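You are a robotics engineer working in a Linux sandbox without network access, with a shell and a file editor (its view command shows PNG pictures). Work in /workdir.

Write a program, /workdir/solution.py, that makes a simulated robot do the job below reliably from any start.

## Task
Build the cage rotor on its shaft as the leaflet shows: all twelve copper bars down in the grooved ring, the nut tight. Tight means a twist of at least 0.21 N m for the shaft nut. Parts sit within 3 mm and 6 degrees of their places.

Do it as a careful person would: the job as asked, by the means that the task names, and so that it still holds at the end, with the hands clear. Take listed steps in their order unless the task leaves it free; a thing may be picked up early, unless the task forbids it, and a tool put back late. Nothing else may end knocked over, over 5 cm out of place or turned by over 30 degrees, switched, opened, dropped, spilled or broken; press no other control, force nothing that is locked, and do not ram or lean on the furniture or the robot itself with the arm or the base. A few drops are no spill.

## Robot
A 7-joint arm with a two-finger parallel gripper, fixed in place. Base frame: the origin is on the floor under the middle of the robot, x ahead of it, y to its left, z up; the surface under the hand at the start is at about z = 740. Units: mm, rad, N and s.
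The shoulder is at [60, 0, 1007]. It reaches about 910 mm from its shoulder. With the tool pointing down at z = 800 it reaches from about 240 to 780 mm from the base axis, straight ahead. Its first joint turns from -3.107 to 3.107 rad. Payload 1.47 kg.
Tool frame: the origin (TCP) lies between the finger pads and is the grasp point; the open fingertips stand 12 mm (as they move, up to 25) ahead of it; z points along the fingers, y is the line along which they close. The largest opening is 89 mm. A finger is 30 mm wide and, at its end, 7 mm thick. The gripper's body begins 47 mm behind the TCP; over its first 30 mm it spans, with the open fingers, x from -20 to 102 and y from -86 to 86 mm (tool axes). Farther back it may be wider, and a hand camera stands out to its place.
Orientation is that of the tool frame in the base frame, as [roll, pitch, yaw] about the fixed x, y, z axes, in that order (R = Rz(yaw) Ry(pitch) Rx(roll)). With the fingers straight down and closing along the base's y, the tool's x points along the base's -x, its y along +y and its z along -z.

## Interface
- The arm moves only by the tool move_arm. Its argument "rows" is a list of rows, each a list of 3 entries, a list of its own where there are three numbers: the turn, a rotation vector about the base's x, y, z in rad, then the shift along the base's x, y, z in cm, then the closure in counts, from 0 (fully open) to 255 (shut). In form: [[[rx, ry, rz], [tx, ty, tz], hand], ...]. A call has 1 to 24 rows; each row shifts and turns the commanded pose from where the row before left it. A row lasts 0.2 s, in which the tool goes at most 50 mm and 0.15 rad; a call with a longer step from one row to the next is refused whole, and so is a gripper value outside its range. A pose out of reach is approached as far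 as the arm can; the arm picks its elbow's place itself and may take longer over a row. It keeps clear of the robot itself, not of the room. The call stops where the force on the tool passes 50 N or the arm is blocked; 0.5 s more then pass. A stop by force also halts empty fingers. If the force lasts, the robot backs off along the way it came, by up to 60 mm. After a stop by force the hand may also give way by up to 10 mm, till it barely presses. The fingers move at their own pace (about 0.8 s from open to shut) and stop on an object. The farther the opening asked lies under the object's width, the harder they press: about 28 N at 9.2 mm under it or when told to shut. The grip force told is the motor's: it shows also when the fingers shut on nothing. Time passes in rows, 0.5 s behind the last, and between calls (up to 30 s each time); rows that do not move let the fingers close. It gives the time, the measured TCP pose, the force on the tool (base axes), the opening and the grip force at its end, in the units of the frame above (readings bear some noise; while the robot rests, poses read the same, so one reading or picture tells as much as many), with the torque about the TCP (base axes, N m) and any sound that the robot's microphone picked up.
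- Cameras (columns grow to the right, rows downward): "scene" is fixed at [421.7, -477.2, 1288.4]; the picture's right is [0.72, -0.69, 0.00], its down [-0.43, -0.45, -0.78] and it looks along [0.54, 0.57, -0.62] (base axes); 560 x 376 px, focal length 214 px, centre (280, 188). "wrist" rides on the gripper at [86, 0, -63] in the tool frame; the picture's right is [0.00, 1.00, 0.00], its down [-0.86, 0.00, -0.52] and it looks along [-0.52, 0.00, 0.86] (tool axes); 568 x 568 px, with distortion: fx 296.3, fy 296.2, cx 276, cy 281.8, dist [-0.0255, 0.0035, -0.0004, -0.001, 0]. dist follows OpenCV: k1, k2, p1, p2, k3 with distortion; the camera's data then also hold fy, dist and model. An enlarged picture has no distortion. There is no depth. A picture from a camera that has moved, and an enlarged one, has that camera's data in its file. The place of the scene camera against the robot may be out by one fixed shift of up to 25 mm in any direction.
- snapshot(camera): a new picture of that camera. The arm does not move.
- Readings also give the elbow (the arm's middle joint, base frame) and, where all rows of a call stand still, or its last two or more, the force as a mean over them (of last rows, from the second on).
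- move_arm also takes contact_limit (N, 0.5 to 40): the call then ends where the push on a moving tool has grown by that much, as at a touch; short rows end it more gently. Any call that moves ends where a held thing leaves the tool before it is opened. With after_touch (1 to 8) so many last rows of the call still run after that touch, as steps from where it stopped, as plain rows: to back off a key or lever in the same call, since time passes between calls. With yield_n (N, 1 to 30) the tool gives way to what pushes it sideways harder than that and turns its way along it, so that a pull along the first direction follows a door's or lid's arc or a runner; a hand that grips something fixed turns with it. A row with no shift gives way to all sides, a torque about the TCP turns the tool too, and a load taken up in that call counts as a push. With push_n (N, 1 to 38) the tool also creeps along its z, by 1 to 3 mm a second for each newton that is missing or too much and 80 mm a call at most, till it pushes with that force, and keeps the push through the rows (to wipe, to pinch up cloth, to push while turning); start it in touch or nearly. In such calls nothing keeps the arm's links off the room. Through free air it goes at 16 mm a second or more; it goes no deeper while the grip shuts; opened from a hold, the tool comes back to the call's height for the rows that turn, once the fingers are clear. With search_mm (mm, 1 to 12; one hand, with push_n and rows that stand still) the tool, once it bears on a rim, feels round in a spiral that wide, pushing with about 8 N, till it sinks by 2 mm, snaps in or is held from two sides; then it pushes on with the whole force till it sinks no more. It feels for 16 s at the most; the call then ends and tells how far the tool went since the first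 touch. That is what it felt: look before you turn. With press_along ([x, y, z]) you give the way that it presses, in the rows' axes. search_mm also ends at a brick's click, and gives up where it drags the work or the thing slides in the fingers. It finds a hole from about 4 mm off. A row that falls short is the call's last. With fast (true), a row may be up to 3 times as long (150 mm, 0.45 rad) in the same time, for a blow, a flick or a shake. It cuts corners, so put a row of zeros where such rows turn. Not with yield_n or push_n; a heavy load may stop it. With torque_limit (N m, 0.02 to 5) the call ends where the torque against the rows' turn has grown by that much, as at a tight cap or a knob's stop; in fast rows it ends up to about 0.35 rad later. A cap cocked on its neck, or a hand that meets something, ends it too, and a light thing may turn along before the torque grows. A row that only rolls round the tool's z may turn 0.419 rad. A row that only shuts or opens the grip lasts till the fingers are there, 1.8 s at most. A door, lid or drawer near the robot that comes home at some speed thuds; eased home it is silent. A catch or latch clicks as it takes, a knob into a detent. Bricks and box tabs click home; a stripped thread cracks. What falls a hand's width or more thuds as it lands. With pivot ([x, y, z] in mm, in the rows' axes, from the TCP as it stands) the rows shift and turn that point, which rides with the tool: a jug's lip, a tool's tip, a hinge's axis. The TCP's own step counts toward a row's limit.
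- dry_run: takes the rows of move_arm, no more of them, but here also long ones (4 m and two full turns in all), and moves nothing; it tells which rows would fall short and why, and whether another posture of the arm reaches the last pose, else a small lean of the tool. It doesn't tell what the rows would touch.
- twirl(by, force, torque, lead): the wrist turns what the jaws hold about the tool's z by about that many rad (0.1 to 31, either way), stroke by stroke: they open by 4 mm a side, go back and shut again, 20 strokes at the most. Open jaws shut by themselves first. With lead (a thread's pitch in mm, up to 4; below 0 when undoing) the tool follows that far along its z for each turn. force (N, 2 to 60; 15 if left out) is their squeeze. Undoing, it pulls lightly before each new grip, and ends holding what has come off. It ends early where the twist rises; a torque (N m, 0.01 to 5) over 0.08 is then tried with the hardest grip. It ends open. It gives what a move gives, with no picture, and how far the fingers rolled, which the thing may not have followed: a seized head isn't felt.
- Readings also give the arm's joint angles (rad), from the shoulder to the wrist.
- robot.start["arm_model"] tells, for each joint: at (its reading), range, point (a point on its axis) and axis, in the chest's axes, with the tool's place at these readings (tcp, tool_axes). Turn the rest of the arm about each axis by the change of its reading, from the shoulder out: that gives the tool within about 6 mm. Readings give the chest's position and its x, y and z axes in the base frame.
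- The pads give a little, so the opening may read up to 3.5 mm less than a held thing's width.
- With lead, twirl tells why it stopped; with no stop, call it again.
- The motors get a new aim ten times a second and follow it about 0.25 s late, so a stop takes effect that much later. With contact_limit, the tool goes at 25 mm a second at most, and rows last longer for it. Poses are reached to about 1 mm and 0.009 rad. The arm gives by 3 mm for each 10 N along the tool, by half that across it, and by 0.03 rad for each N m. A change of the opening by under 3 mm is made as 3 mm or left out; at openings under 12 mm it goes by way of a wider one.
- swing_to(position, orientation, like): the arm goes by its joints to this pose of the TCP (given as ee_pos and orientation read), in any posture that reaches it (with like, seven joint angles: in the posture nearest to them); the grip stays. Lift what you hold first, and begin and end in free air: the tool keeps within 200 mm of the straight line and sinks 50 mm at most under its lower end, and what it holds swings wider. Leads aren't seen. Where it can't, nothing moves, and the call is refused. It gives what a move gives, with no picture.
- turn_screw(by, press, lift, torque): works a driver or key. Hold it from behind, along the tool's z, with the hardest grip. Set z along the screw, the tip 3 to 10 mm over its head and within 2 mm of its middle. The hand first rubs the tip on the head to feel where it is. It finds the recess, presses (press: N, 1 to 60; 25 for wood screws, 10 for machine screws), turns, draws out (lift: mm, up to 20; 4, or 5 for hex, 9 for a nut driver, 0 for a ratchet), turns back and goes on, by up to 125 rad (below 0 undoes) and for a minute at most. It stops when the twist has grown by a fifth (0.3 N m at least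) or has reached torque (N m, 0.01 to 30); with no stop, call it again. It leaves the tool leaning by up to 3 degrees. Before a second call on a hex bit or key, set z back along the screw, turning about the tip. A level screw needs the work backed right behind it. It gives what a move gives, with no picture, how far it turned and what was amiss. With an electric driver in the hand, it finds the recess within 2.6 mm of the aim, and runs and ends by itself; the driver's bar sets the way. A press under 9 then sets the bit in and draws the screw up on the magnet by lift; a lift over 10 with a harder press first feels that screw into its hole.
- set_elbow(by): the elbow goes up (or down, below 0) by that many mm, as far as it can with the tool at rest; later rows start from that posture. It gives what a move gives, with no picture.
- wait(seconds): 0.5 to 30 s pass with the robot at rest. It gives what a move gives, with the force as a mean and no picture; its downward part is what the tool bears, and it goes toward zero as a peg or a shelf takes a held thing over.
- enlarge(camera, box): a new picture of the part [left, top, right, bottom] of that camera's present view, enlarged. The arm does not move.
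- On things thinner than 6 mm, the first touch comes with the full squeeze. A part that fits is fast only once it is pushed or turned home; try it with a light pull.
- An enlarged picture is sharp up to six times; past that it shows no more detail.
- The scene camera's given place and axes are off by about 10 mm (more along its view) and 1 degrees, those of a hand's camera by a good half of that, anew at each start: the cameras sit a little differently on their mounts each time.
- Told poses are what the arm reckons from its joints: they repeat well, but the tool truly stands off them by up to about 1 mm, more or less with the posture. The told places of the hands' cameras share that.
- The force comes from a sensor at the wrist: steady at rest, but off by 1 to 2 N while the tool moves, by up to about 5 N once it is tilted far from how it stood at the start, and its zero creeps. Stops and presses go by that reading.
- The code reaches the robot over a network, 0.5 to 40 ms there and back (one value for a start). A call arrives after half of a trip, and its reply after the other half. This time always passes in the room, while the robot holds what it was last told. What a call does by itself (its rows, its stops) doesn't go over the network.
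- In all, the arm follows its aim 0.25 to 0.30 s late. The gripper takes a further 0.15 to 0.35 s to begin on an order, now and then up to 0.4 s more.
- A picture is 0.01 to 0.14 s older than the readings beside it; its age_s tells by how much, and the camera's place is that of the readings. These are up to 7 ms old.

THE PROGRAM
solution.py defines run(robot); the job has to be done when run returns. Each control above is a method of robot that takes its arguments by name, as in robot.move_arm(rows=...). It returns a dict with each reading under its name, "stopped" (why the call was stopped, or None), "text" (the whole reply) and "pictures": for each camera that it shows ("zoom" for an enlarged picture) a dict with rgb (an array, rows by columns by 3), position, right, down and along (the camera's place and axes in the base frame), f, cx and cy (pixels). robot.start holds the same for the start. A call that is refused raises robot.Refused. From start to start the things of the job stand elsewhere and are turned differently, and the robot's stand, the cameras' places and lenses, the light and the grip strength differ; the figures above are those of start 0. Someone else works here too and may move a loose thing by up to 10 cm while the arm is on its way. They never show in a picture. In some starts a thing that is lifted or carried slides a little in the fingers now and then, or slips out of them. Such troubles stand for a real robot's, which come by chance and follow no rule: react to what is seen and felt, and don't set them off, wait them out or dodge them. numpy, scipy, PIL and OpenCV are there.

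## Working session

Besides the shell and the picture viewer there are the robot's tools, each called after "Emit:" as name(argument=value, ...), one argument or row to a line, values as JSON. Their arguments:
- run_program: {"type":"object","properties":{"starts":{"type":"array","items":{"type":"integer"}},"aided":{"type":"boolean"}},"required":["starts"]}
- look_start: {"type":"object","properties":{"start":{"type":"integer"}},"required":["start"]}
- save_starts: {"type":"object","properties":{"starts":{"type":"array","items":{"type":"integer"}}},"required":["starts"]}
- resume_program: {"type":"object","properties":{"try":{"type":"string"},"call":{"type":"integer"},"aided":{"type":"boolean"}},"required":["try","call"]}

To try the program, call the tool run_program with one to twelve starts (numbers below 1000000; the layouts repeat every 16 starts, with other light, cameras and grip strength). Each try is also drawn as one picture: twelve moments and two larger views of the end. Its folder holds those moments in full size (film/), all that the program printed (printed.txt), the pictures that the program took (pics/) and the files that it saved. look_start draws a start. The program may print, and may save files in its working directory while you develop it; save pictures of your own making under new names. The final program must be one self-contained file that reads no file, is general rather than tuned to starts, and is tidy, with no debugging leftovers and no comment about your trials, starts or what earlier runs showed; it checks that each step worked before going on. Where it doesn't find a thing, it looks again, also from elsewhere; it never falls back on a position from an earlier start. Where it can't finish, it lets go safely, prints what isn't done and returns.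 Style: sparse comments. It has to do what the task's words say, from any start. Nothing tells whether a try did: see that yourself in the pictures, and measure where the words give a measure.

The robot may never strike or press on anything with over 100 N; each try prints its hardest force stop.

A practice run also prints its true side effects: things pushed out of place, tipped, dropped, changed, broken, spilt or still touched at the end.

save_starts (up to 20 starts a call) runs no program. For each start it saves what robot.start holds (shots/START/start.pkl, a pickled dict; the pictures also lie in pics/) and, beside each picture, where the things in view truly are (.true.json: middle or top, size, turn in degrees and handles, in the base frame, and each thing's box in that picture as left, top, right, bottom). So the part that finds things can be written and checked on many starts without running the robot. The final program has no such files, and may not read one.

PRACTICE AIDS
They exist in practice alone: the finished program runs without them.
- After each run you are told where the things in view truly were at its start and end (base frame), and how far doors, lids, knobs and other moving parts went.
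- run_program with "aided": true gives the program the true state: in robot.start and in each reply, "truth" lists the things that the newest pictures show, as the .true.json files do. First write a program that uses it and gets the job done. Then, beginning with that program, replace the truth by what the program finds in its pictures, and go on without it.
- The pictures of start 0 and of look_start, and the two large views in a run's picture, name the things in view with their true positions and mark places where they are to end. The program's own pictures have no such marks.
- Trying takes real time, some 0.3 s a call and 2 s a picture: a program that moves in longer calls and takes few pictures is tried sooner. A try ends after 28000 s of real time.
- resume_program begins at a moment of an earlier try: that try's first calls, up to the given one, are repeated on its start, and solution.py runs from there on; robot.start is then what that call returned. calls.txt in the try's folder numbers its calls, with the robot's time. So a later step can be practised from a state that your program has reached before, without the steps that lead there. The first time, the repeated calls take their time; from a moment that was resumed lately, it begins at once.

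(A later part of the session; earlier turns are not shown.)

```bash
cd /workdir; grep -n "NASTY\|RECOVERED\|FAILED\|DROPPED\|in the way\|not where\|left the hand" runs/023_start7/log.txt | cut -c1-220 | head -70; cat src/f_job.py
```

```text
52:NASTY lamination pack rack
55:LOST DROPPED lamination pack at [ 567. -407.  770.] from [ 5.6635e+02 -4.0711e+02  8.5134e+02 -6.8000e-01 -0.0000e+00 -0.0000e+00]
93:LOST the lamination pack has left the hand
126:LOST something is in the way of the lamination pack
176:RECOVERED lamination pack
190:NASTY spacer collar rackside
192:LOST the spacer collar has left the hand
383:LOST something is in the way of the spacer collar
424:LOST something is in the way of the spacer collar
500:LOST something is in the way of the spacer collar
541:LOST something is in the way of the spacer collar
815:FAILED spacer collar no spacer collar was found
830:NASTY drilled ring plate
833:LOST DROPPED drilled ring at [ 456. -236.  740.] from [ 4.5602e+02 -2.3633e+02  8.6437e+02 -5.4000e-01 -0.0000e+00 -0.0000e+00]
853:LOST the drilled ring is not where it was
921:RECOVERED drilled ring
938:NASTY lamination pack rack
941:LOST DROPPED lamination pack at [ 564. -326.  770.] from [ 5.6385e+02 -3.2615e+02  8.5120e+02 -5.7000e-01 -0.0000e+00 -0.0000e+00]
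1013:RECOVERED lamination pack
1046:NASTY shaft nut rackside
1049:LOST DROPPED shaft nut at [ 599. -416.  770.] from [ 5.9872e+02 -4.1608e+02  8.5585e+02 -6.6000e-01 -0.0000e+00 -0.0000e+00]
1083:RECOVERED shaft nut
1097:NASTY grooved ring plate
1100:LOST DROPPED grooved ring at [ 596. -135.  740.] from [ 5.9192e+02 -1.3386e+02  8.6873e+02 -2.5000e-01 -1.5000e-01 -6.0000e-01]
1121:LOST the grooved ring is not where it was
1175:LOST the grooved ring is not where it was
1217:LOST the grooved ring is not where it was
1260:LOST the grooved ring is not where it was
1302:LOST the grooved ring is not where it was
1345:LOST the grooved ring is not where it was
1387:LOST the grooved ring is not where it was
1430:LOST the grooved ring is not where it was
1472:LOST the grooved ring is not where it was
1474:FAILED grooved ring too many
1531:NASTY lamination pack rackside
1534:LOST DROPPED lamination pack at [ 588. -383.  770.] from [ 5.8720e+02 -3.8226e+02  8.5931e+02 -6.3000e-01 -0.0000e+00 -0.0000e+00]
1610:RECOVERED lamination pack
1781:FAILED spacer collar no spacer collar was found
1797:NASTY lamination pack plate
1800:LOST DROPPED lamination pack at [ 595. -234.  740.] from [ 5.9444e+02 -2.3333e+02  8.0582e+02 -4.1000e-01 -0.0000e+00 -0.0000e+00]
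1833:LOST something is in the way of the lamination pack
1897:RECOVERED lamination pack
# ---------------------------------------------------------------- handling

BAR_GRIP, BAR_ASIDE = 25.0, 7.0
STIFFNESS = 6.7
PAST_SHAFT = np.radians(36)  # at this tilt the shaft passes between the palm and the camera
LOOKOUTS = (0, 380), (0.25, 460), (-0.27, 300), (0.6, 340), (-0.55, 440)
DITHER = [(0, 0, 0)] + [sign * np.array(step) for step in ((0.7, 0, 0.02), (0, 0.8, 0.05), (1.5, 0, 0.09), (0, 1.8, 0.035),
                                                           (3, 0, 0.13), (4.5, 0, 0.07)) for sign in (1, -1)]


class Lost(Failed):
    """A surprise after which the step can be begun anew."""


def seat_tilt(kind):
    """The grooved ring has no guide on its way down, so it is carried all the way."""
    return PAST_SHAFT if kind is GROOVED else 0.0


def ring_grasp(thing, yaw, tilt):
    """The stance that takes a flat ring by its rim, with the pads' lowest corner just off the table."""
    kind = thing.kind
    tip, gap = finger_tip(2 * kind.radius), min(kind.gap, 1.5) if tilt else kind.gap
    corner = tip * np.sin(tilt) - 15 * np.cos(tilt)
    ahead = corner + min(15 * np.cos(tilt), 0.25 * kind.height / max(np.tan(tilt), 1e-6))
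    rise = gap - kind.height / 2 + tip * np.cos(tilt) + 15 * np.sin(tilt)
    return stance(thing.place - ahead * heading(yaw) + rise * Z, yaw, tilt)


def cross_grasp(bar, yaw, tilt, along):
    """The stance that takes a fallen bar across, that far from its middle toward the camera."""
    axis = bar.pose[:3, 2] * np.sign(bar.pose[:3, 2] @ heading(yaw))
    return ring_grasp(Thing(LYING_BAR, upright(bar.place + along * axis)), yaw, tilt)


def alike(a, b):
    """Whether two poses of a bar have both its ends in the same places."""
    ends = [37 * Z, -37 * Z]
    return np.linalg.norm(carry(a, ends) - carry(b, ends), axis=1).max() < 3


def gripping(point, held_at, yaw, tilt):
    """The stance that has the point at a given place in the tool's frame."""
    q = stance(point, yaw, tilt)
    return shifted(q, -frame_of(q)[:3, :3] @ held_at)


class Hand:
    """Moves about the bench, looks at things, takes them and puts them down."""

    def __init__(self, robot):
        self.robot, self.arm, self.bench = robot, Arm(robot), Bench()
        self.held = None
        self.key = self.holes = 0.0

    def hole(self, index):
        return self.bench.shaft + HOLE_CIRCLE * heading(self.holes + HOLE_ANGLES[index])

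    # ------------------------------------------------------------ moving

    def load(self):
        points = hand_points(self.arm.opening)
        return np.vstack([points, carry(self.held.pose, part_points(self.held.kind))]) if self.held else points

    def holds(self, kind):
        return abs(self.arm.opening - 2 * kind.radius + 0.5) < 3.5

    def check_hold(self):
        if self.held and not self.holds(self.held.kind):
            kind, self.held = self.held.kind, None
            raise Lost(f'the {kind.name} has left the hand')

    def go(self, *goals, **options):
        done = self.arm.move(*goals, **options)
        self.check_hold()
        return done

    def feel(self, *goals, limit=8, step=5):
        """Goes slowly through the stances and stops at a touch."""
        return self.go(*goals, step=step, contact_limit=limit, rest=1)

    def travel(self, goal):
        for _ in range(3):
            if self.go(*self.bench.route(self.arm.aim, goal, self.load()), rest=1):
                return
            self.unwind()
        raise Lost('the arm cannot get there')

    def unwind(self):
        """Brings the arm back to its plain posture, in free air."""
        log('UNWIND', self.arm.reply['joint angles'])  #D
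        self.rise_to(SHAFT_TOP + 70)
        self.go(*(pulled_in(q) for q in stepped([self.arm.aim, HOME], 45, 0.145)))
        self.arm.home()
        self.check_hold()

    def straighten(self):
        if self.arm.wound_up:
            self.unwind()

    def rise(self, by):
        self.go(*(pulled_in(q) for q in stepped([self.arm.aim, shifted(self.arm.aim, by * Z)], 45, 1)), rest=1)

    def rise_to(self, height):
        """Goes up till all of the hand and its load is over that height."""
        missing = height - carry(frame_of(self.arm.aim), self.load())[:, 2].min()
        if missing > 0:
            self.rise(missing)

    def holding(self, pose):
        """The stance that puts the held part at the pose."""
        return stance_of(pose @ inverse(self.held.pose))

    def shut_on(self, thing):
        pose, opening = inverse(frame_of(self.arm.aim)) @ thing.pose, self.arm.opening
        pose[1, 3] = 0
        self.arm.grip(2 * thing.kind.radius - 11)
        if not self.holds(thing.kind):
            self.arm.grip(opening)
            self.bench.balked.append(self.arm.aim)
            raise Lost(f'the fingers did not shut on the {thing.kind.name}')
        self.held = Thing(thing.kind, pose)

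    def let_go(self):
        width, self.held = 2 * self.held.kind.radius, None
        self.arm.grip(width + 9)

    # ------------------------------------------------------------ looking round

    def overview(self, turn, radius):
        views, self.arm.closure = [], 0
        self.straighten()
        for angle in sorted(np.array([0.38, -0.15, -0.68]) + turn, key=lambda a: a * np.sign(-self.arm.aim[1])):
            goal = stance(np.r_[SHOULDER[:2], 1100] + radius * heading(angle), angle, 0.62)
            if self.bench.fixture is None:
                self.arm.move(goal, rest=1)
            else:
                self.travel(goal)
            views += [self.arm.picture(box) for box in ((0, 0, 0.58, 0.58), (0.42, 0, 1, 0.58), (0.25, 0.35, 0.75, 0.85))]
        return views

    def find_fixture(self, views):
        found = [entry for view in views for entry in fixtures_in(view)]
        if not found:
            return False
        pose = max(found, key=lambda entry: entry[0])[1]
        fixture = upright(np.r_[pose[:2, 3], TABLE], bearing(pose[:, 0]))
        shaft, sights = fixture[:3, 3] * [1, 1, 0], []
        side = np.sign(self.arm.aim[3] - azimuth(shaft)) or 1
        for turn, back, up in ((2.6, 0, 60), (1.3, 30, 60), (0, 0, 75), (0, 40, 60), (-1.3, -10, 85), (-2.6, 40, 60)):
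            yaw = azimuth(shaft) + side * turn
            self.arm.move(pulled_in(stance(shaft + (SHAFT_TOP + up) * Z + back * heading(yaw), yaw)), rest=1)
            sights.append(self.arm.look([shaft + SHAFT_TOP * Z, shaft + PLATE_TOP * Z], np.array([[30], [75]])))
        self.bench.fixture = calibrate(sights, fixture)
        if self.bench.fixture is None:
            self.arm.mount[:] = 0
            return False
        self.key = self.holes = key_bearing(sights, self.bench.fixture)
        log('key at', np.degrees(self.key))  #D
        return True

    def take_stock(self, views):
        bench = self.bench
        bench.map_table(views)
        if bench.leaflet is None:
            bench.leaflet = leaflet_in(views, bench.shaft)
        racks = [entry for view in views for entry in racks_in(view)]
        if racks:
            pose = max(racks, key=lambda entry: entry[0])[1]
            bench.rack = upright(np.r_[pose[:2, 3], RACK_TOP], bearing(pose[:, 0]))
            bench.stock = {i for i in filled_holes(views, bench.rack) if bench.unrefuted(BAR, bench.rack_hole(i))}
        bench.loose, bench.doubt = [], False
        things = [t for view in views for t in flat_parts(view) if t.score > 0.75 and not bench.behind_rotor(t.place, view.eye)]
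        bench.loose = distinct([t for t in things if bench.distance(t.place[None]) > 8 and bench.unrefuted(t.kind, t.place)])
        log('rack', bench.rack[:3, 3], bench.stock, 'loose', [(t.kind.name[:5], t.place[:2].round(1).tolist(), round(t.score, 2)) for t in bench.loose])  #D

    def sight(self, place, turn):
        """A picture of the place, with the camera turned that far round it from the far side."""
        self.straighten()
        for tilt in np.linspace(0, 0.8, 9):
            q = stance(place, azimuth(place), tilt) + [0, 0, 0, turn, 0, 0]
            q = shifted(q, frame_of(q)[:3, :3] @ [30, 0, -200])
            if reachable(q) and self.bench.room(q, self.load()) > 25:
                break
        self.travel(pulled_in(np.r_[q[:2], max(q[2], SHAFT_TOP + 45), q[3:]]))
        return self.arm.look(place + 20 * Z, 100)

    def hunt(self, kind, count, views):
        """Looks closely at what the views leave unexplained, till the count of parts is known."""
        bench, visited = self.bench, []
        places = [place for view in views for place in strange_patches(view, kind, bench.explains)[1]]
        places = [place for place in places if 260 < norm((place - SHOULDER)[:2]) < 900]
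        places.sort(key=lambda place: -sum(np.exp(-norm(place - other) / 40) for other in places))
        log('hunt', kind.name, np.array(places)[:, :2].round().tolist() if places else None)  #D
        for place in places:
            if bench.count(kind) < count and len(visited) < 5 and all(norm(place - other) > 70 for other in visited):
                visited.append(place)
                sights = [self.sight(place, turn) for turn in (2.0, 0.0, -2.0)]
                thing = fit_fallen(sights, [strange_patches(view, kind, bench.explains)[0] for view in sights], kind, place)
                if thing.score > (0.5 if kind.copper else 0.63):
                    bench.loose.append(thing)

    def find(self, kind, count):
        """Makes sure that one of the count parts that are left is known; looks again from elsewhere if need be."""
        bench = self.bench
        for lookout in LOOKOUTS:
            if bench.count(kind) and not bench.doubt:
                return
            views = self.overview(*lookout)
            if bench.fixture is not None or self.find_fixture(views):
                self.take_stock(views)
                if bench.count(kind) < count:
                    self.hunt(kind, count, views)
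        if not bench.count(kind):
            raise Failed('the fixture was not found' if bench.fixture is None else f'no {kind.name} was found')

    # ------------------------------------------------------------ looking closely

    def look_at_flat(self, thing):
        """Corrects a flat part's pose from close by."""
        kind = thing.kind
        view = self.arm.look(thing.place, kind.radius + 16)
        seen = fit_flat(view, kind, thing.place, 8)
        if seen.score > 0.6:
            seen = judged(view, kind, refine(view, part_shape(kind), seen.pose, MOVE_TURN, 0.4))
        log('flat', kind.name, seen.place, seen.place - thing.place, seen.score)  #D
        if seen.score < 0.7:
            self.bench.refuted.append((kind, thing.place))
            raise Lost(f'the {kind.name} is not where it was')
        thing.pose = upright(np.r_[seen.place[:2], thing.place[2]], bearing(seen.pose[:, 0]))
        if kind is PACK:
            marks = keyway_marks(view, seen.pose)
            log('   keyway', np.sort(marks)[::-1][:3])  #D
            thing.pose = thing.pose @ upright([0, 0, 0], HOLE_ANGLES[marks.argmax()])

    def picture_of_held(self):
        expected = self.arm.tool @ self.held.pose
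        if self.held.kind is BAR:
            return self.arm.look(carry(expected, [40 * Z, -60 * Z]), 9)
        return self.arm.look(expected[:3, 3], self.held.kind.radius + 12)

    def seen_in_hand(self):
        """The held part's pose in the hand, as a picture shows it."""
        kind, view = self.held.kind, self.picture_of_held()
        threaded = norm((carry(view.tool, self.held.place) - self.bench.shaft)[:2]) < 20
        seen = fit_held_bar(view, self.held.pose) if kind is BAR else fit_held_ring(view, kind, self.held.pose, threaded)
        pose = inverse(view.tool) @ seen.pose
        log('in hand', kind.name, seen.score, pose[:3, 3], pose[:3, 3] - self.held.place, np.degrees(turn_of(pose[:3, :3] @ self.held.pose[:3, :3].T)), 'SLIDE' * (norm(pose[:3, 3] - self.held.place) > 2.5 or kind is BAR and not alike(pose, self.held.pose)))  #D
        return pose if seen.score > 0.55 else self.held.pose

    def look_in_hand(self):
        """Corrects the held part's pose. Copper behind a bar can feign a slide, so that is checked from elsewhere."""
        poses, side = [self.held.pose, self.seen_in_hand()], frame_of(self.arm.aim)[:3, 1]
        side = 70 * side * (1 if side @ (HOME - self.arm.aim)[:3] > 0 else -1)
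        while self.held.kind is BAR and len(poses) < 4 and not any(alike(poses[-1], pose) for pose in poses[:-1]):
            self.rise_to(SHAFT_TOP + 30)
            self.travel(pulled_in(shifted(self.arm.aim, side)))
            poses.append(self.seen_in_hand())
< truncated lines 301-321 >
...f self.fit_to_seat(thing, q) else 8
            return
        level = tilt_of(thing.pose) < 0.1
        for yaw in azimuth(thing.place) + np.arange(-2.8, 2.81, 0.14) if level else bearing(thing.pose[:, 2]) + np.array([0, np.pi]):
            q = ring_grasp(thing, yaw, tilt)
            at_shaft = abs(wrap(q[3] + self.key - bearing(thing.pose[:, 0]) - azimuth(self.bench.shaft)))
            if thing.kind is not PACK or not self.fit_to_seat(thing, q):
                yield q, 0
            elif at_shaft < 2.7:
                yield q, 0.4 * at_shaft

    @staticmethod
    def fit_to_seat(thing, grasp):
        """Whether a part taken with this grasp can go onto the rotor as it is."""
        if thing.kind is BAR:
            middle = carry(inverse(frame_of(grasp)), thing.place)
            return norm(middle - [0, 0, 22]) > 22 and middle[0] < 0 and middle[2] > 20
        return not thing.fallen and abs(norm(grasp[4:]) - seat_tilt(thing.kind)) < 0.01

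    def choose_grasp(self, thing):
        """The stance and opening with the most room, with the tilt that the shaft asks for if the arm can; or None."""
        width, options = 2 * thing.kind.radius, []
        hands = {slack: closing_points(width + slack, width) for slack in (16, 8)}
        for rank, tilt in enumerate([0 if thing.fallen else seat_tilt(thing.kind), *np.radians([0, 12, 20, 28, 34, 40, 46, 52])]):
            detour = 8 + 4 * tilt if rank else 0
            if options and min(option[0] for option in options) < detour:
                break
            for q, later in self.grasps(thing, tilt):
                if reachable(q, 10) and reachable(shifted(q, 30 * Z), 10):
                    for slack, points in hands.items():
                        room = self.bench.room(q, points, thing)
                        cost = detour + later + 20 * self.bench.balks_at(q) + 0.6 * abs(q[3] - azimuth(q)) + 2 * (slack < 10) + max(0, 8 - room)
                        if room > self.bench.least_room(thing):
                            options.append((cost + 30 * (room < 1 - thing.fallen), room, q, width + slack))
        if not options:
            return None
        best = min(options, key=lambda option: option[0])
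        log('grasp', thing.kind.name, *best)  #D
        return best[2:]

    def hover(self, thing, height):
        chosen = self.choose_grasp(thing)
        if chosen is None:
            raise Lost(f'there is no room round the {thing.kind.name}')
        self.arm.closure = closure_for(chosen[1])
        self.travel(pulled_in(shifted(chosen[0], height * Z)))
        return chosen[0]

    def reach_flat(self, thing):
        self.hover(thing, 90)
        self.look_at_flat(thing)
        grasp = self.hover(thing, 50)
        if not self.feel(shifted(grasp, 30 * Z), grasp):
            self.bench.balked.append(grasp)
            raise Lost(f'something is in the way of the {thing.kind.name}')
        self.look_at_flat(thing)
        grasp = ring_grasp(thing, grasp[3], norm(grasp[4:]))
        if norm((grasp - self.arm.aim)[:3]) > 1.5:
            self.feel(grasp)
        return grasp

    def reach_fallen(self, thing):
        """For a bar, the fingertips go down to what it lies on."""
        grasp = self.hover(thing, 50)
        self.feel(shifted(grasp, 30 * Z), shifted(grasp, -3 * Z * (thing.kind is BAR)), limit=4, step=3)
        self.arm.picture()
        if self.arm.aim[2] > grasp[2] + (3 if thing.kind is BAR else 6):
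            self.bench.balked.append(grasp)
            raise Lost(f'something is in the way of the {thing.kind.name}')
        if thing.kind is BAR and thing.pose[:3, 2] @ heading(grasp[3]) < 0:
            thing.pose = thing.pose @ np.diag([1.0, -1, -1, 1])
        return grasp

    @staticmethod
    def drags(thing):
        """Stances of the shut fingertips, each with a shift: a bar is pushed by its end, a ring is drawn by its top."""
        if thing.kind is BAR:
            for sign, length, aside, turn in itertools.product((1, -1), (60, 110), (-12, -6, 0, 6, 12), (np.pi / 2, -np.pi / 2)):
                way = sign * heading(bearing(thing.pose[:, 2]))
                yield gripping(thing.place - 49 * way - 3 * Z, [aside, 0, finger_tip(0)], bearing(way) + turn, 0), length * way
            return
        part = carry(thing.pose, part_points(thing.kind))
        top = part[part[:, 2] > part[:, 2].max() - 2].mean(0)
        for angle, tilt, turn in itertools.product(HOLE_ANGLES, (0.02, 0.35, 0.7, -0.25), np.arange(-2.4, 2.5, 0.6)):
            yield gripping(top, [-12 * np.sign(tilt), 0, finger_tip(0)], azimuth(top) + turn, tilt), 45 * heading(angle)

    def merit_of_drag(self, thing, q, shift):
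        bench, part = self.bench, carry(thing.pose, part_points(thing.kind))
        way = [shifted(q, by) for by in (0 * Z, 30 * Z, shift / 2, shift)]
        if not all(map(reachable, way)) or norm((thing.place + shift - SHOULDER)[:2]) > max(700, norm((thing.place - SHOULDER)[:2])):
            return -np.inf
        gaps = [bench.distance(part + share * shift + Z, thing) for share in np.linspace(0, 1, 7)]
        room = min(bench.room(at, hand_points(0), thing) for at in way)
        if min(gaps) < min(gaps[0], 0) - 3 or room < -1:
            return -np.inf
        ahead = part[(part - thing.place) @ unit(shift) > 10] if thing.kind is BAR else part
        gain = min(30, bench.distance(ahead + shift + Z, thing)) + 0.2 * min(70, bench.from_rotor(part + shift).min())
        return gain + 4 * min(room, 3) - 5 * norm(q[4:]) - abs(q[3] - azimuth(q)) - 15 * bench.balks_at(q)

    def drag(self, thing):
        """Moves a part that the fingers cannot get round into the open."""
        merit, q, shift = max(((self.merit_of_drag(thing, *way), *way) for way in self.drags(thing)), key=lambda option: option[0])
        log('drag', thing.kind.name, merit, q, shift)  #D
        if merit == -np.inf:
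            self.bench.balked.clear()
            raise Lost(f'there is no way to take the {thing.kind.name}')
        self.arm.closure = closure_for(0)
        self.travel(shifted(q, 30 * Z))
        self.feel(shifted(q, -5 * Z), limit=3, step=3)
        if self.arm.aim[2] < q[2] + 4:
            self.go(shifted(self.arm.aim, shift), step=5, push_n=4, press_along=[0, 0, -1])
        self.bench.balked.append(q)
        self.bench.doubt = True
        self.rise_to(SHAFT_TOP + 10)

    def take(self, kind, count, near_yaw=0.0):
        """Takes one of the count parts that are left as the rotor asks for, by way of a better spot if need be."""
        bench = self.bench
        for _ in range(8):
            self.find(kind, count)
            self.straighten()
            things = sorted(bench.lying(kind), key=lambda t: -1 if t.fallen else norm(t.place - SHOULDER) + 2000 * (1 - t.score))
            thing = next(filter(self.choose_grasp, things), None)
            if thing is None and kind is BAR and bench.stock:
                return self.take_from_rack(near_yaw)
            if thing is None:
                self.drag(things[0])
                continue
            grasp = self.reach_fallen(thing) if thing.fallen else self.reach_flat(thing)
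            bench.loose.remove(thing)
            self.shut_on(thing)
            self.rise(30)
            if self.fit_to_seat(thing, grasp):
                return None
            self.set_down()
        raise Failed(f'the {kind.name} cannot be taken the right way')

    def free_spots(self, radius):
        """Places on the table within easy reach, the near and roomy ones first."""
        spots = []
        for distance, angle in itertools.product(np.arange(440, 660, 25), np.arange(-0.9, 0.7, 0.06)):
            place = np.r_[SHOULDER[:2], TABLE] + distance * heading(angle)
            room = self.bench.distance(np.array([place + 5 * Z, place + 60 * Z]))
            if room > radius + 25 and self.bench.is_free(place, radius + 20):
                spots.append((norm((place - self.arm.aim[:3])[:2]) + 6 * max(0, 110 - room), place))
        return [place for _, place in sorted(spots, key=lambda spot: spot[0])]

    def resting(self, place):
        """How far from flat the held part can be laid on the place, and the stance for it; or None."""
        kind, options = self.held.kind, []
        part, hand = carry(self.held.pose, part_points(kind)), hand_points(2 * kind.radius)
        for tilt in np.radians(np.arange(-30, 59, 2)):
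            q = gripping(place, self.held.place, azimuth(place), tilt)
            part_low, hand_low = (carry(frame_of(q), points)[:, 2].min() for points in (part, hand))
            fall, up = max(0, part_low - hand_low + 1), np.clip((frame_of(q) @ self.held.pose)[2, 2], -1, 1)
            askew = np.arcsin(abs(up)) if kind is BAR else np.arccos(up if kind is GROOVED else abs(up))
            options.append((askew + 0.02 * fall, shifted(q, (TABLE - part_low + fall) * Z)))
        usable = (option for option in sorted(options, key=lambda option: option[0]) if reachable(option[1]))
        best = next(usable, None)
        return best if best and self.bench.room(best[1], hand_points(2 * kind.radius + 10)) > 12 else None

    def set_down(self):
        """Puts the held part on a free spot, as flat as the hand allows."""
        kind = self.held.kind
        self.look_in_hand()
        spots = self.free_spots(max(kind.radius, kind.height / 2))
        options = list(itertools.islice(filter(None, map(self.resting, spots)), 12))
        if not options:
            raise Failed('there is no free spot on the table')
        least = min(askew for askew, _ in options)
        askew, q = next(option for option in options if option[0] < least + 0.03)
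        log('set down', kind.name, askew, q)  #D
        self.travel(shifted(q, 25 * Z))
        self.feel(shifted(q, -2 * Z), limit=4, step=3)
        pose = frame_of(q) @ self.held.pose
        self.let_go()
        self.rise(40)
        if kind is BAR or askew > 0.15:
            self.bench.doubt = True
        else:
            self.bench.loose.append(Thing(kind, upright(np.r_[pose[:2, 3], TABLE + kind.height / 2], bearing(pose[:, 0])), 1.0))

    # ------------------------------------------------------------ bars in the rack

    def bar_grasp(self, top, index, near_yaw):
        points, options = hand_points(17), []
        for tilt in np.radians([0, 7, 14, 21, 28, 35]):
            for turn in np.arange(-2.8, 2.81, 0.1):
                q = gripping(top, [-BAR_ASIDE, 0, finger_tip(6) - BAR_GRIP], azimuth(top) + turn, tilt)
                if reachable(q) and reachable(shifted(q, 40 * Z)):
                    room = self.bench.room(q, points, index)
                    options.append((abs(q[3] - near_yaw) + 30 * tilt + 3 * max(0, 5 - room) + 5 * self.bench.balks_at(q), q))
            if options and min(option[0] for option in options) < 6 + 30 * tilt:
                break
        if not options:
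            raise Failed('a bar stands out of reach')
        return min(options, key=lambda option: option[0])[1]

    def look_at_bar(self, top, grasp):
        """The bar that should have its top there; an unclear one is also looked at from higher up."""
        bars = []
        for height in (38, 68, 98):
            self.travel(pulled_in(shifted(grasp, height * Z)))
            view = self.arm.look([top, top - 50 * Z], 10)
            bars.append(fit_standing_bar(view, top, RACK_TOP, [(0, 7, 0.5), (1, 7, 0.5)]))
            log('bar', height, bars[-1].place + 37 * Z - top, bars[-1].score, grasp[3:])  #D
            if bars[-1].score > 0.78:
                break
        bar = max(bars, key=lambda bar: bar.score)
        if bar.score < 0.5:
            self.bench.refuted.append((BAR, top))
            raise Lost('a bar is not where it was')
        return bar

    def take_from_rack(self, near_yaw):
        bench = self.bench
        index = min(bench.stock, key=lambda i: (bench.balks_near(bench.rack_hole(i), 16), norm((bench.rack_hole(i) - SHOULDER)[:2])))
        top = bench.rack_hole(index) + (BAR_IN_RACK + BAR.height - RACK_TOP) * Z
        grasp = self.bar_grasp(top, index, near_yaw)
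        self.arm.closure = closure_for(17)
        bar = self.look_at_bar(top, grasp)
        error = bar.place + 37 * Z - top
        grasp, bench.rack = shifted(grasp, error), frame(error / 2) @ bench.rack
        if not self.feel(shifted(grasp, 28 * Z), grasp, limit=6):
            bench.balked.append(grasp)
            raise Lost('something is in the way of a bar')
        self.arm.picture()
        bench.stock.discard(index)
        bench.doubt = bool(bench.lying(BAR)) and not bench.stock
        self.shut_on(bar)
        self.rise(40)

    # ------------------------------------------------------------ feeding parts in

    def bottom(self):
        return carry(frame_of(self.arm.aim) @ self.held.pose, -self.held.kind.height / 2 * Z)[2]

    def offer(self, wanted, entry):
        """Brings the held part to just over the entry; a bar that seems to have slid on the way is looked at anew."""
        for _ in range(2):
            self.travel(wanted(SHAFT_TOP + 18))
            self.look_in_hand()
            self.go(wanted(max(self.bottom(), SHAFT_TOP + 10)), rest=1)
            if not self.feel(wanted(entry + 4)):
                self.rise(5)
            pose = self.seen_in_hand()
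            if self.held.kind is not BAR or alike(pose, self.held.pose):
                self.held.pose = pose
                return

    def feed(self, wanted, entry, engaged, lowest):
        """Lowers the held part from the entry to lowest(), or till it binds under the height where it is engaged.

        wanted(height) is the stance that has the part's underside there. Tells whether it went in.
        """
        self.offer(wanted, entry)
        kind, free, deepest, tries = self.held.kind, self.arm.force, np.inf, 0
        while tries < len(DITHER) and lowest() < entry - 10:
            bottom, floor, (along, across, turn) = self.bottom(), lowest(), DITHER[tries]
            goal = floor if bottom < floor + 60 else bottom - 42
            give = (self.arm.force - free) * [1, 1, 0] / STIFFNESS
            aside = np.r_[give + rotation(self.arm.aim[3] * Z) @ [along, across, 0], turn * bool(kind.hole), 0, 0]
            log('   feed from', bottom, 'to', goal, 'fix', (wanted(bottom) - self.arm.aim) * LEVERS, 'aside', aside)  #D
            if not self.feel(wanted(bottom) + aside, wanted(goal) + aside, step=4) or goal == floor:
                if self.bottom() < max(floor + 2, engaged):
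                    return True
                log('TOUCH at', self.bottom(), self.arm.force - free)  #D
                tries = 0 if self.bottom() + 3 < deepest < np.inf else tries + 1
                if kind is BAR:
                    self.look_at_foot()
                deepest = min(deepest, self.bottom())
                self.rise(3)
            if kind is BAR:
                self.arm.picture()
            else:
                self.held.pose = self.seen_in_hand()
        return False
```

```bash
cd /workdir && sed -n '1097,1176p' runs/023_start7/log.txt | cut -c1-260
```

```text
NASTY grooved ring plate
  #842 t1695 mv [ 591.92 -133.86  868.73   -0.25   -0.15   -0.6 ] err [ 1.08 -0.94 -0.23] J [-0.3  0.2 -0.   2.4 -0.1 -0.1  0.1] F [ 0.2 -0.2  0.5] op 58.0 26.8
  #843 t1696 mv [ 591.92 -133.86  868.73   -0.25   -0.15   -0.6 ] err [ 1.08 -0.64 -0.13] J [-0.3  0.2 -0.   2.4 -0.1 -0.1  0.1] F [0.2 0.  1.5] op 83.2 0.1
LOST DROPPED grooved ring at [ 596. -135.  740.] from [ 5.9192e+02 -1.3386e+02  8.6873e+02 -2.5000e-01 -1.5000e-01 -6.0000e-01]
  #844 t1697 mv [ 591.92 -133.86  921.3    -0.25   -0.15   -0.6 ] err [1.48 0.06 0.  ] J [-0.3  0.1  0.1  2.4 -0.   0.   0. ] F [0.2 0.  1.4] op 83.2 0.0
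  #845 t1700 mv [ 355.48 -238.94 1100.     -0.68   -0.39   -0.48] err [ 1.52 -0.26 -0.8 ] J [-0.4 -0.8 -0.2  2.6 -0.3  0.8  0.2] F [ 0.4 -0.2  0.7] op 88.9 0.1
  #846 pic drift [ 0.6   0.2  -0.9  -0.21 -0.11 -0.15]
  #847 pic drift [-0.14 -0.13  0.1   0.03 -0.01  0.03]
  #848 pic drift [-0.11 -0.02  0.2   0.   -0.02  0.01]
  #849 t1702 mv [ 435.73  -56.79 1100.     -0.15   -0.09   -0.61] err [ 1.17 -0.21  0.6 ] J [-0.  -0.8 -0.1  2.6 -0.1  0.8  0.1] F [0.2 0.2 1.5] op 88.9 0.0
  #850 pic drift [ 0.29 -0.36  0.51  0.25 -0.12 -0.16]
  #851 pic drift [ 0.01 -0.07 -0.   -0.02  0.02 -0.01]
  #852 pic drift [-0.09  0.02 -0.   -0.01  0.01 -0.  ]
  #853 t1704 mv [ 412.89  140.95 1100.      0.38    0.23   -0.58] err [ 0.91 -0.45  0.1 ] J [ 0.3 -0.8  0.   2.6  0.1  0.8 -0. ] F [0.3 0.4 1.6] op 88.9 0.1
  #854 pic drift [ 0.05 -0.73 -0.05 -0.16  0.05 -0.02]
  #855 pic drift [ 0.1  -0.    0.   -0.01 -0.01 -0.  ]
  #856 pic drift [-0.11  0.13  0.1  -0.04 -0.   -0.  ]
rack [ 545.38 -375.08  770.  ] {0, 1, 2, 3, 4, 5, 6, 7, 8, 9, 10, 11} loose [('groov', [610.6, -178.9], 1.0), ('drill', [373.2, -309.7], 1.0), ('lamin', [411.4, -442.8], 0.96), ('lamin', [659.0, 105.9], 0.94), ('lamin', [620.6, -101.7], 0.94), ('shaft', [659.1
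grasp grooved ring 6.092 3.339 [ 613.95 -177.26  767.46   -2.69   -0.27    0.57] 74
grasp grooved ring 6.092 3.339 [ 613.95 -177.26  767.46   -2.69   -0.27    0.57] 74
  #857 t1716 mv [ 573.75 -113.74  905.98   -2.08   -0.17    0.34] err [ 1.25 -0.26 -0.28] J [-0.1  0.5 -0.1  1.5 -0.2  1.4  2. ] F [-0.4  0.5 -0.1] op 74.2 0.0
  #858 t1718 mv [ 613.95 -177.26  857.46   -2.69   -0.27    0.57] err [ 1.05  0.06 -0.56] J [-0.1  1.  -0.2  0.8 -0.2  1.8  2.5] F [-0.5  0.6 -0.7] op 74.2 0.0
  #859 pic drift [ 0.95  0.5  -0.62  0.26 -0.5  -0.1 ]
flat grooved ring [ 610.32 -178.75  745.  ] [-0.23  0.14  0.  ] 0.25
LOST the grooved ring is not where it was
  #860 t1720 mv [ 609.18 -174.94  923.89   -2.69   -0.28    0.57] err [-0.28 -0.56 -0.09] J [-0.1  1.  -0.2  0.7 -0.2  1.9  2.4] F [-0.5  0.7 -0.7] op 74.2 0.0
  #861 t1725 mv [ 355.48 -238.94 1100.     -0.68   -0.39   -0.48] err [ 1.02 -0.86 -0.8 ] J [-0.1 -0.9 -0.4  2.5 -0.6  0.9  0.5] F [ 0.  -0.3  1.2] op 88.9 0.0
  #862 pic drift [-0.15 -0.24 -0.73  0.22 -0.19  0.18]
  #863 pic drift [-0.01  0.01 -0.1  -0.03 -0.01  0.02]
  #864 pic drift [ 0.09  0.01  0.   -0.02 -0.01  0.02]
  #865 t1727 mv [ 435.73  -56.79 1100.     -0.15   -0.09   -0.61] err [0.87 0.69 0.3 ] J [ 0.3 -0.9 -0.3  2.6 -0.4  0.8  0.3] F [0.  0.  1.6] op 88.9 0.1
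  #866 pic drift [-0.26  0.55  0.17 -0.26 -0.39 -0.24]
  #867 pic drift [ 0.01 -0.07 -0.1  -0.02  0.02 -0.01]
  #868 pic drift [ 0.   -0.08  0.   -0.02  0.01 -0.  ]
  #869 t1729 mv [ 412.89  140.95 1100.      0.38    0.23   -0.58] err [0.81 0.15 0.3 ] J [ 0.6 -0.8 -0.2  2.6 -0.3  0.8  0.2] F [0.3 0.6 1.8] op 88.9 0.1
  #870 pic drift [-0.35 -0.25 -0.02  0.43  0.01  0.37]
  #871 pic drift [-0.01 -0.07 -0.   -0.02  0.02  0.01]
  #872 pic drift [-0.01 -0.07  0.   -0.02  0.02  0.01]
rack [ 545.22 -374.81  770.  ] {0, 1, 2, 3, 4, 5, 6, 7, 8, 9, 10, 11} loose [('drill', [373.2, -309.6], 1.0), ('lamin', [620.5, -101.8], 0.96), ('lamin', [410.8, -442.9], 0.96), ('lamin', [659.0, 105.9], 0.94), ('shaft', [659.1, -225.9], 1.0)]
hunt grooved ring [[588.0, -384.0], [611.0, -180.0], [588.0, -385.0], [591.0, -441.0], [610.0, -179.0], [609.0, -177.0]]
  #873 t1740 mv [ 594.08 -354.43  948.      1.37    0.      0.  ] err [ 2.32 -0.57  0.3 ] J [ 2.  -0.9 -2.1  1.2 -0.7  1.5 -1.6] F [-0.1  0.8  0.5] op 88.9 0.1
  #874 pic drift [ 1.83 -1.8   0.46 -0.17 -0.01  0.06]
UNWIND [1.988, -0.867, -2.124, 1.164, -0.71, 1.457, -1.618]
  #875 t1741 mv [ 595.91 -356.23  973.      1.37   -0.      0.  ] err [-0.41  1.13  0.2 ] J [ 2.  -0.9 -2.1  1.1 -0.7  1.5 -1.6] F [-0.3  0.8  0.3] op 88.9 0.0
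  #876 t1743 mv [ 430.    0. 1100.    0.    0.    0.] err [-0.6  0.6 -0.8] J [ 1.8  0.8 -2.3  2.   0.6  1.7 -0.6] F [-0.1  0.5  0.3] op 88.9 0.1
  #877 swing [ 430.1   -0.5 1099.8   -0.    -0.    -0. ] [-0.003, -0.361, 0.002, 2.021, 0.0, 1.48, 0.002]
  #878 t1750 mv [ 612.41 -401.48  948.     -0.63    0.      0.  ] err [0.59 0.58 0.5 ] J [-0.5  0.9 -0.3  0.8  0.2  1.5 -0.1] F [-0.3  0.6  0.4] op 88.9 0.0
  #879 pic drift [-0.27  1.04  0.52  0.36  0.36  0.42]
  #880 t1754 mv [ 562.   -398.57  948.     -2.63    0.      0.  ] err [ 0.9  -0.73 -0.5 ] J [-0.3  0.7 -0.6  1.2  0.4  1.4  1.8] F [-0.1  0.6  0.5] op 88.9 0.0
  #881 pic drift [ 1.16  0.09 -0.49 -0.07  0.1   0.63]
fallen grooved ring [ 583.38 -383.67  768.41] [ 0.99  0.08 -0.13] support 0.44 colour 0.011
  #882 t1764 mv [ 598.37 -199.59  947.9     0.82    0.      0.  ] err [ 0.33 -1.21 -0.1 ] J [-0.3  0.4 -0.   1.6  0.   1.2 -1.2] F [-0.2  0.8  0.3] op 88.9 0.1
  #883 t1766 mv [ 607.17 -149.86  948.      1.68    0.      0.  ] err [ 0.63 -0.84 -0.3 ] J [-0.3  0.3  0.1  1.6 -0.   1.2 -1.9] F [0.1 0.7 0.6] op 88.9 0.1
  #884 pic drift [ 0.4  -1.56 -0.23 -0.08 -0.21  0.49]
  #885 t1770 mv [ 639.09 -188.98  948.     -0.32    0.      0.  ] err [ 1.11  0.38 -0.2 ] J [-0.2  0.5 -0.2  1.4  0.1  1.2 -0.1] F [0.  0.7 0.5] op 88.9 0.1
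  #886 pic drift [-0.5   0.64  0.21  0.02 -0.45  0.47]
  #887 t1774 mv [ 590.24 -201.73  948.     -2.32    0.      0.  ] err [ 1.26  0.03 -0.3 ] J [ 0.1  0.4 -0.6  1.6  0.2  1.2  1.8] F [-0.1  0.7  0.6] op 88.9 0.0
  #888 pic drift [ 1.03  0.66  0.04 -0.05 -0.73  0.41]
fallen grooved ring [ 610.18 -178.57  744.38] [ 0.01 -0.    1.  ] support 0.997 colour 1.0
grasp grooved ring 3.51 4.574 [ 610.18 -178.57  762.57   -0.17   -0.      0.  ] 74
grasp grooved ring 3.51 4.574 [ 610.18 -178.57  762.57   -0.17   -0.      0.  ] 74
  #889 t1784 mv [ 610.18 -178.57  812.57   -0.17    0.      0.  ] err [ 0.42 -1.93  0.23] J [-0.2  0.6 -0.2  1.8  0.1  0.8 -0.2] F [-0.1  0.8  0.5] op 74.2 0.1
  #890 t1788 mv [ 610.18 -178.57  762.57   -0.17    0.      0.  ] err [ 0.22 -2.13  0.23] J [-0.2  0.6 -0.2  1.8  0.2  0.7 -0.2] F [0.4 0.3 1.4] op 74.2 0.1
  #891 pic drift [-0.83 -1.9   0.73 -0.02  0.43  0.46]
  #892 t1790 mv [ 609.35 -180.47  763.3    -0.17    0.      0.  ] err [ 0.85  0.07 -1.6 ] J [-0.2  0.6 -0.2  1.8  0.2  0.7 -0.2] F [0.  0.9 0.5] op 58.0 28.3
  #893 t1791 mv [ 609.35 -180.47  793.3    -0.17    0.      0.  ] err [ 0.65 -0.13 -0.6 ] J [-0.2  0.6 -0.2  1.8  0.1  0.8 -0.2] F [ 0.   0.7 -0.3] op 58.0 28.2
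  #894 pic drift [-0.56  0.05 -0.46  0.02 -0.04 -0.06]
in hand grooved ring 0.389 [ 0.59 -0.12 17.04] [ 0.   -0.12 -1.89] [-0.23 -0.09  0.01] 
set down grooved ring 0.008 [524.41  -0.   764.16  -0.    -0.    -0.  ]
  #895 t1794 mv [524.41  -0.   789.16  -0.     0.     0.  ] err [ 0.99  0.5  -1.36] J [ 0.1  0.3 -0.1  2.3  0.   0.6 -0. ] F [ 0.2  0.9 -0.4] op 57.6 27.5
  #896 t1797 mv [524.41  -0.   762.16  -0.     0.     0.  ] err [ 1.69  0.   -0.16] J [ 0.1  0.3 -0.1  2.3  0.   0.5 -0. ] F [-0.2  0.7  0.7] op 57.6 27.8 stopped in row 10: the force on the tool changed by as much as was asked; the commanded pose now lies on 
  #897 t1798 mv [524.41  -0.   762.16  -0.     0.     0.  ] err [ 1.79  0.   -0.16] J [ 0.1  0.3 -0.1  2.3  0.   0.5 -0. ] F [-0.1  0.7  0.7] op 67.3 0.1
  #898 t1799 mv [524.41  -0.   802.16  -0.     0.     0.  ] err [ 0.99  0.2  -0.26] J [ 0.1  0.2 -0.1  2.3  0.   0.6 -0. ] F [-0.2  0.9  0.5] op 67.3 0.0
grasp grooved ring 0.0 46.995 [521.24  -0.   767.46   0.     0.    -0.63] 74
grasp grooved ring 0.0 46.995 [521.24  -0.   767.46   0.     0.    -0.63] 74
  #899 t1802 mv [521.24  -0.   857.46   0.     0.    -0.63] err [1.96 0.   0.04] J [ 0.1  0.  -0.1  2.7  0.  -0.2  0. ] F [0.3 0.1 1.7] op 74.2 0.2
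  #900 pic drift [ 0.77  0.19 -0.29 -0.12 -0.03  0.55]
flat grooved ring [525.72   0.24 745.  ] [0.72 0.24 0.  ] 0.25
LOST the grooved ring is not where it was
  #901 t1803 mv [522.01   0.19 923.75  -0.    -0.    -0.62] err [ 0.79  0.21 -0.15] J [ 0.  -0.2  0.   2.7  0.   0.  -0. ] F [0.3 0.2 1.8] op 74.2 0.1
```

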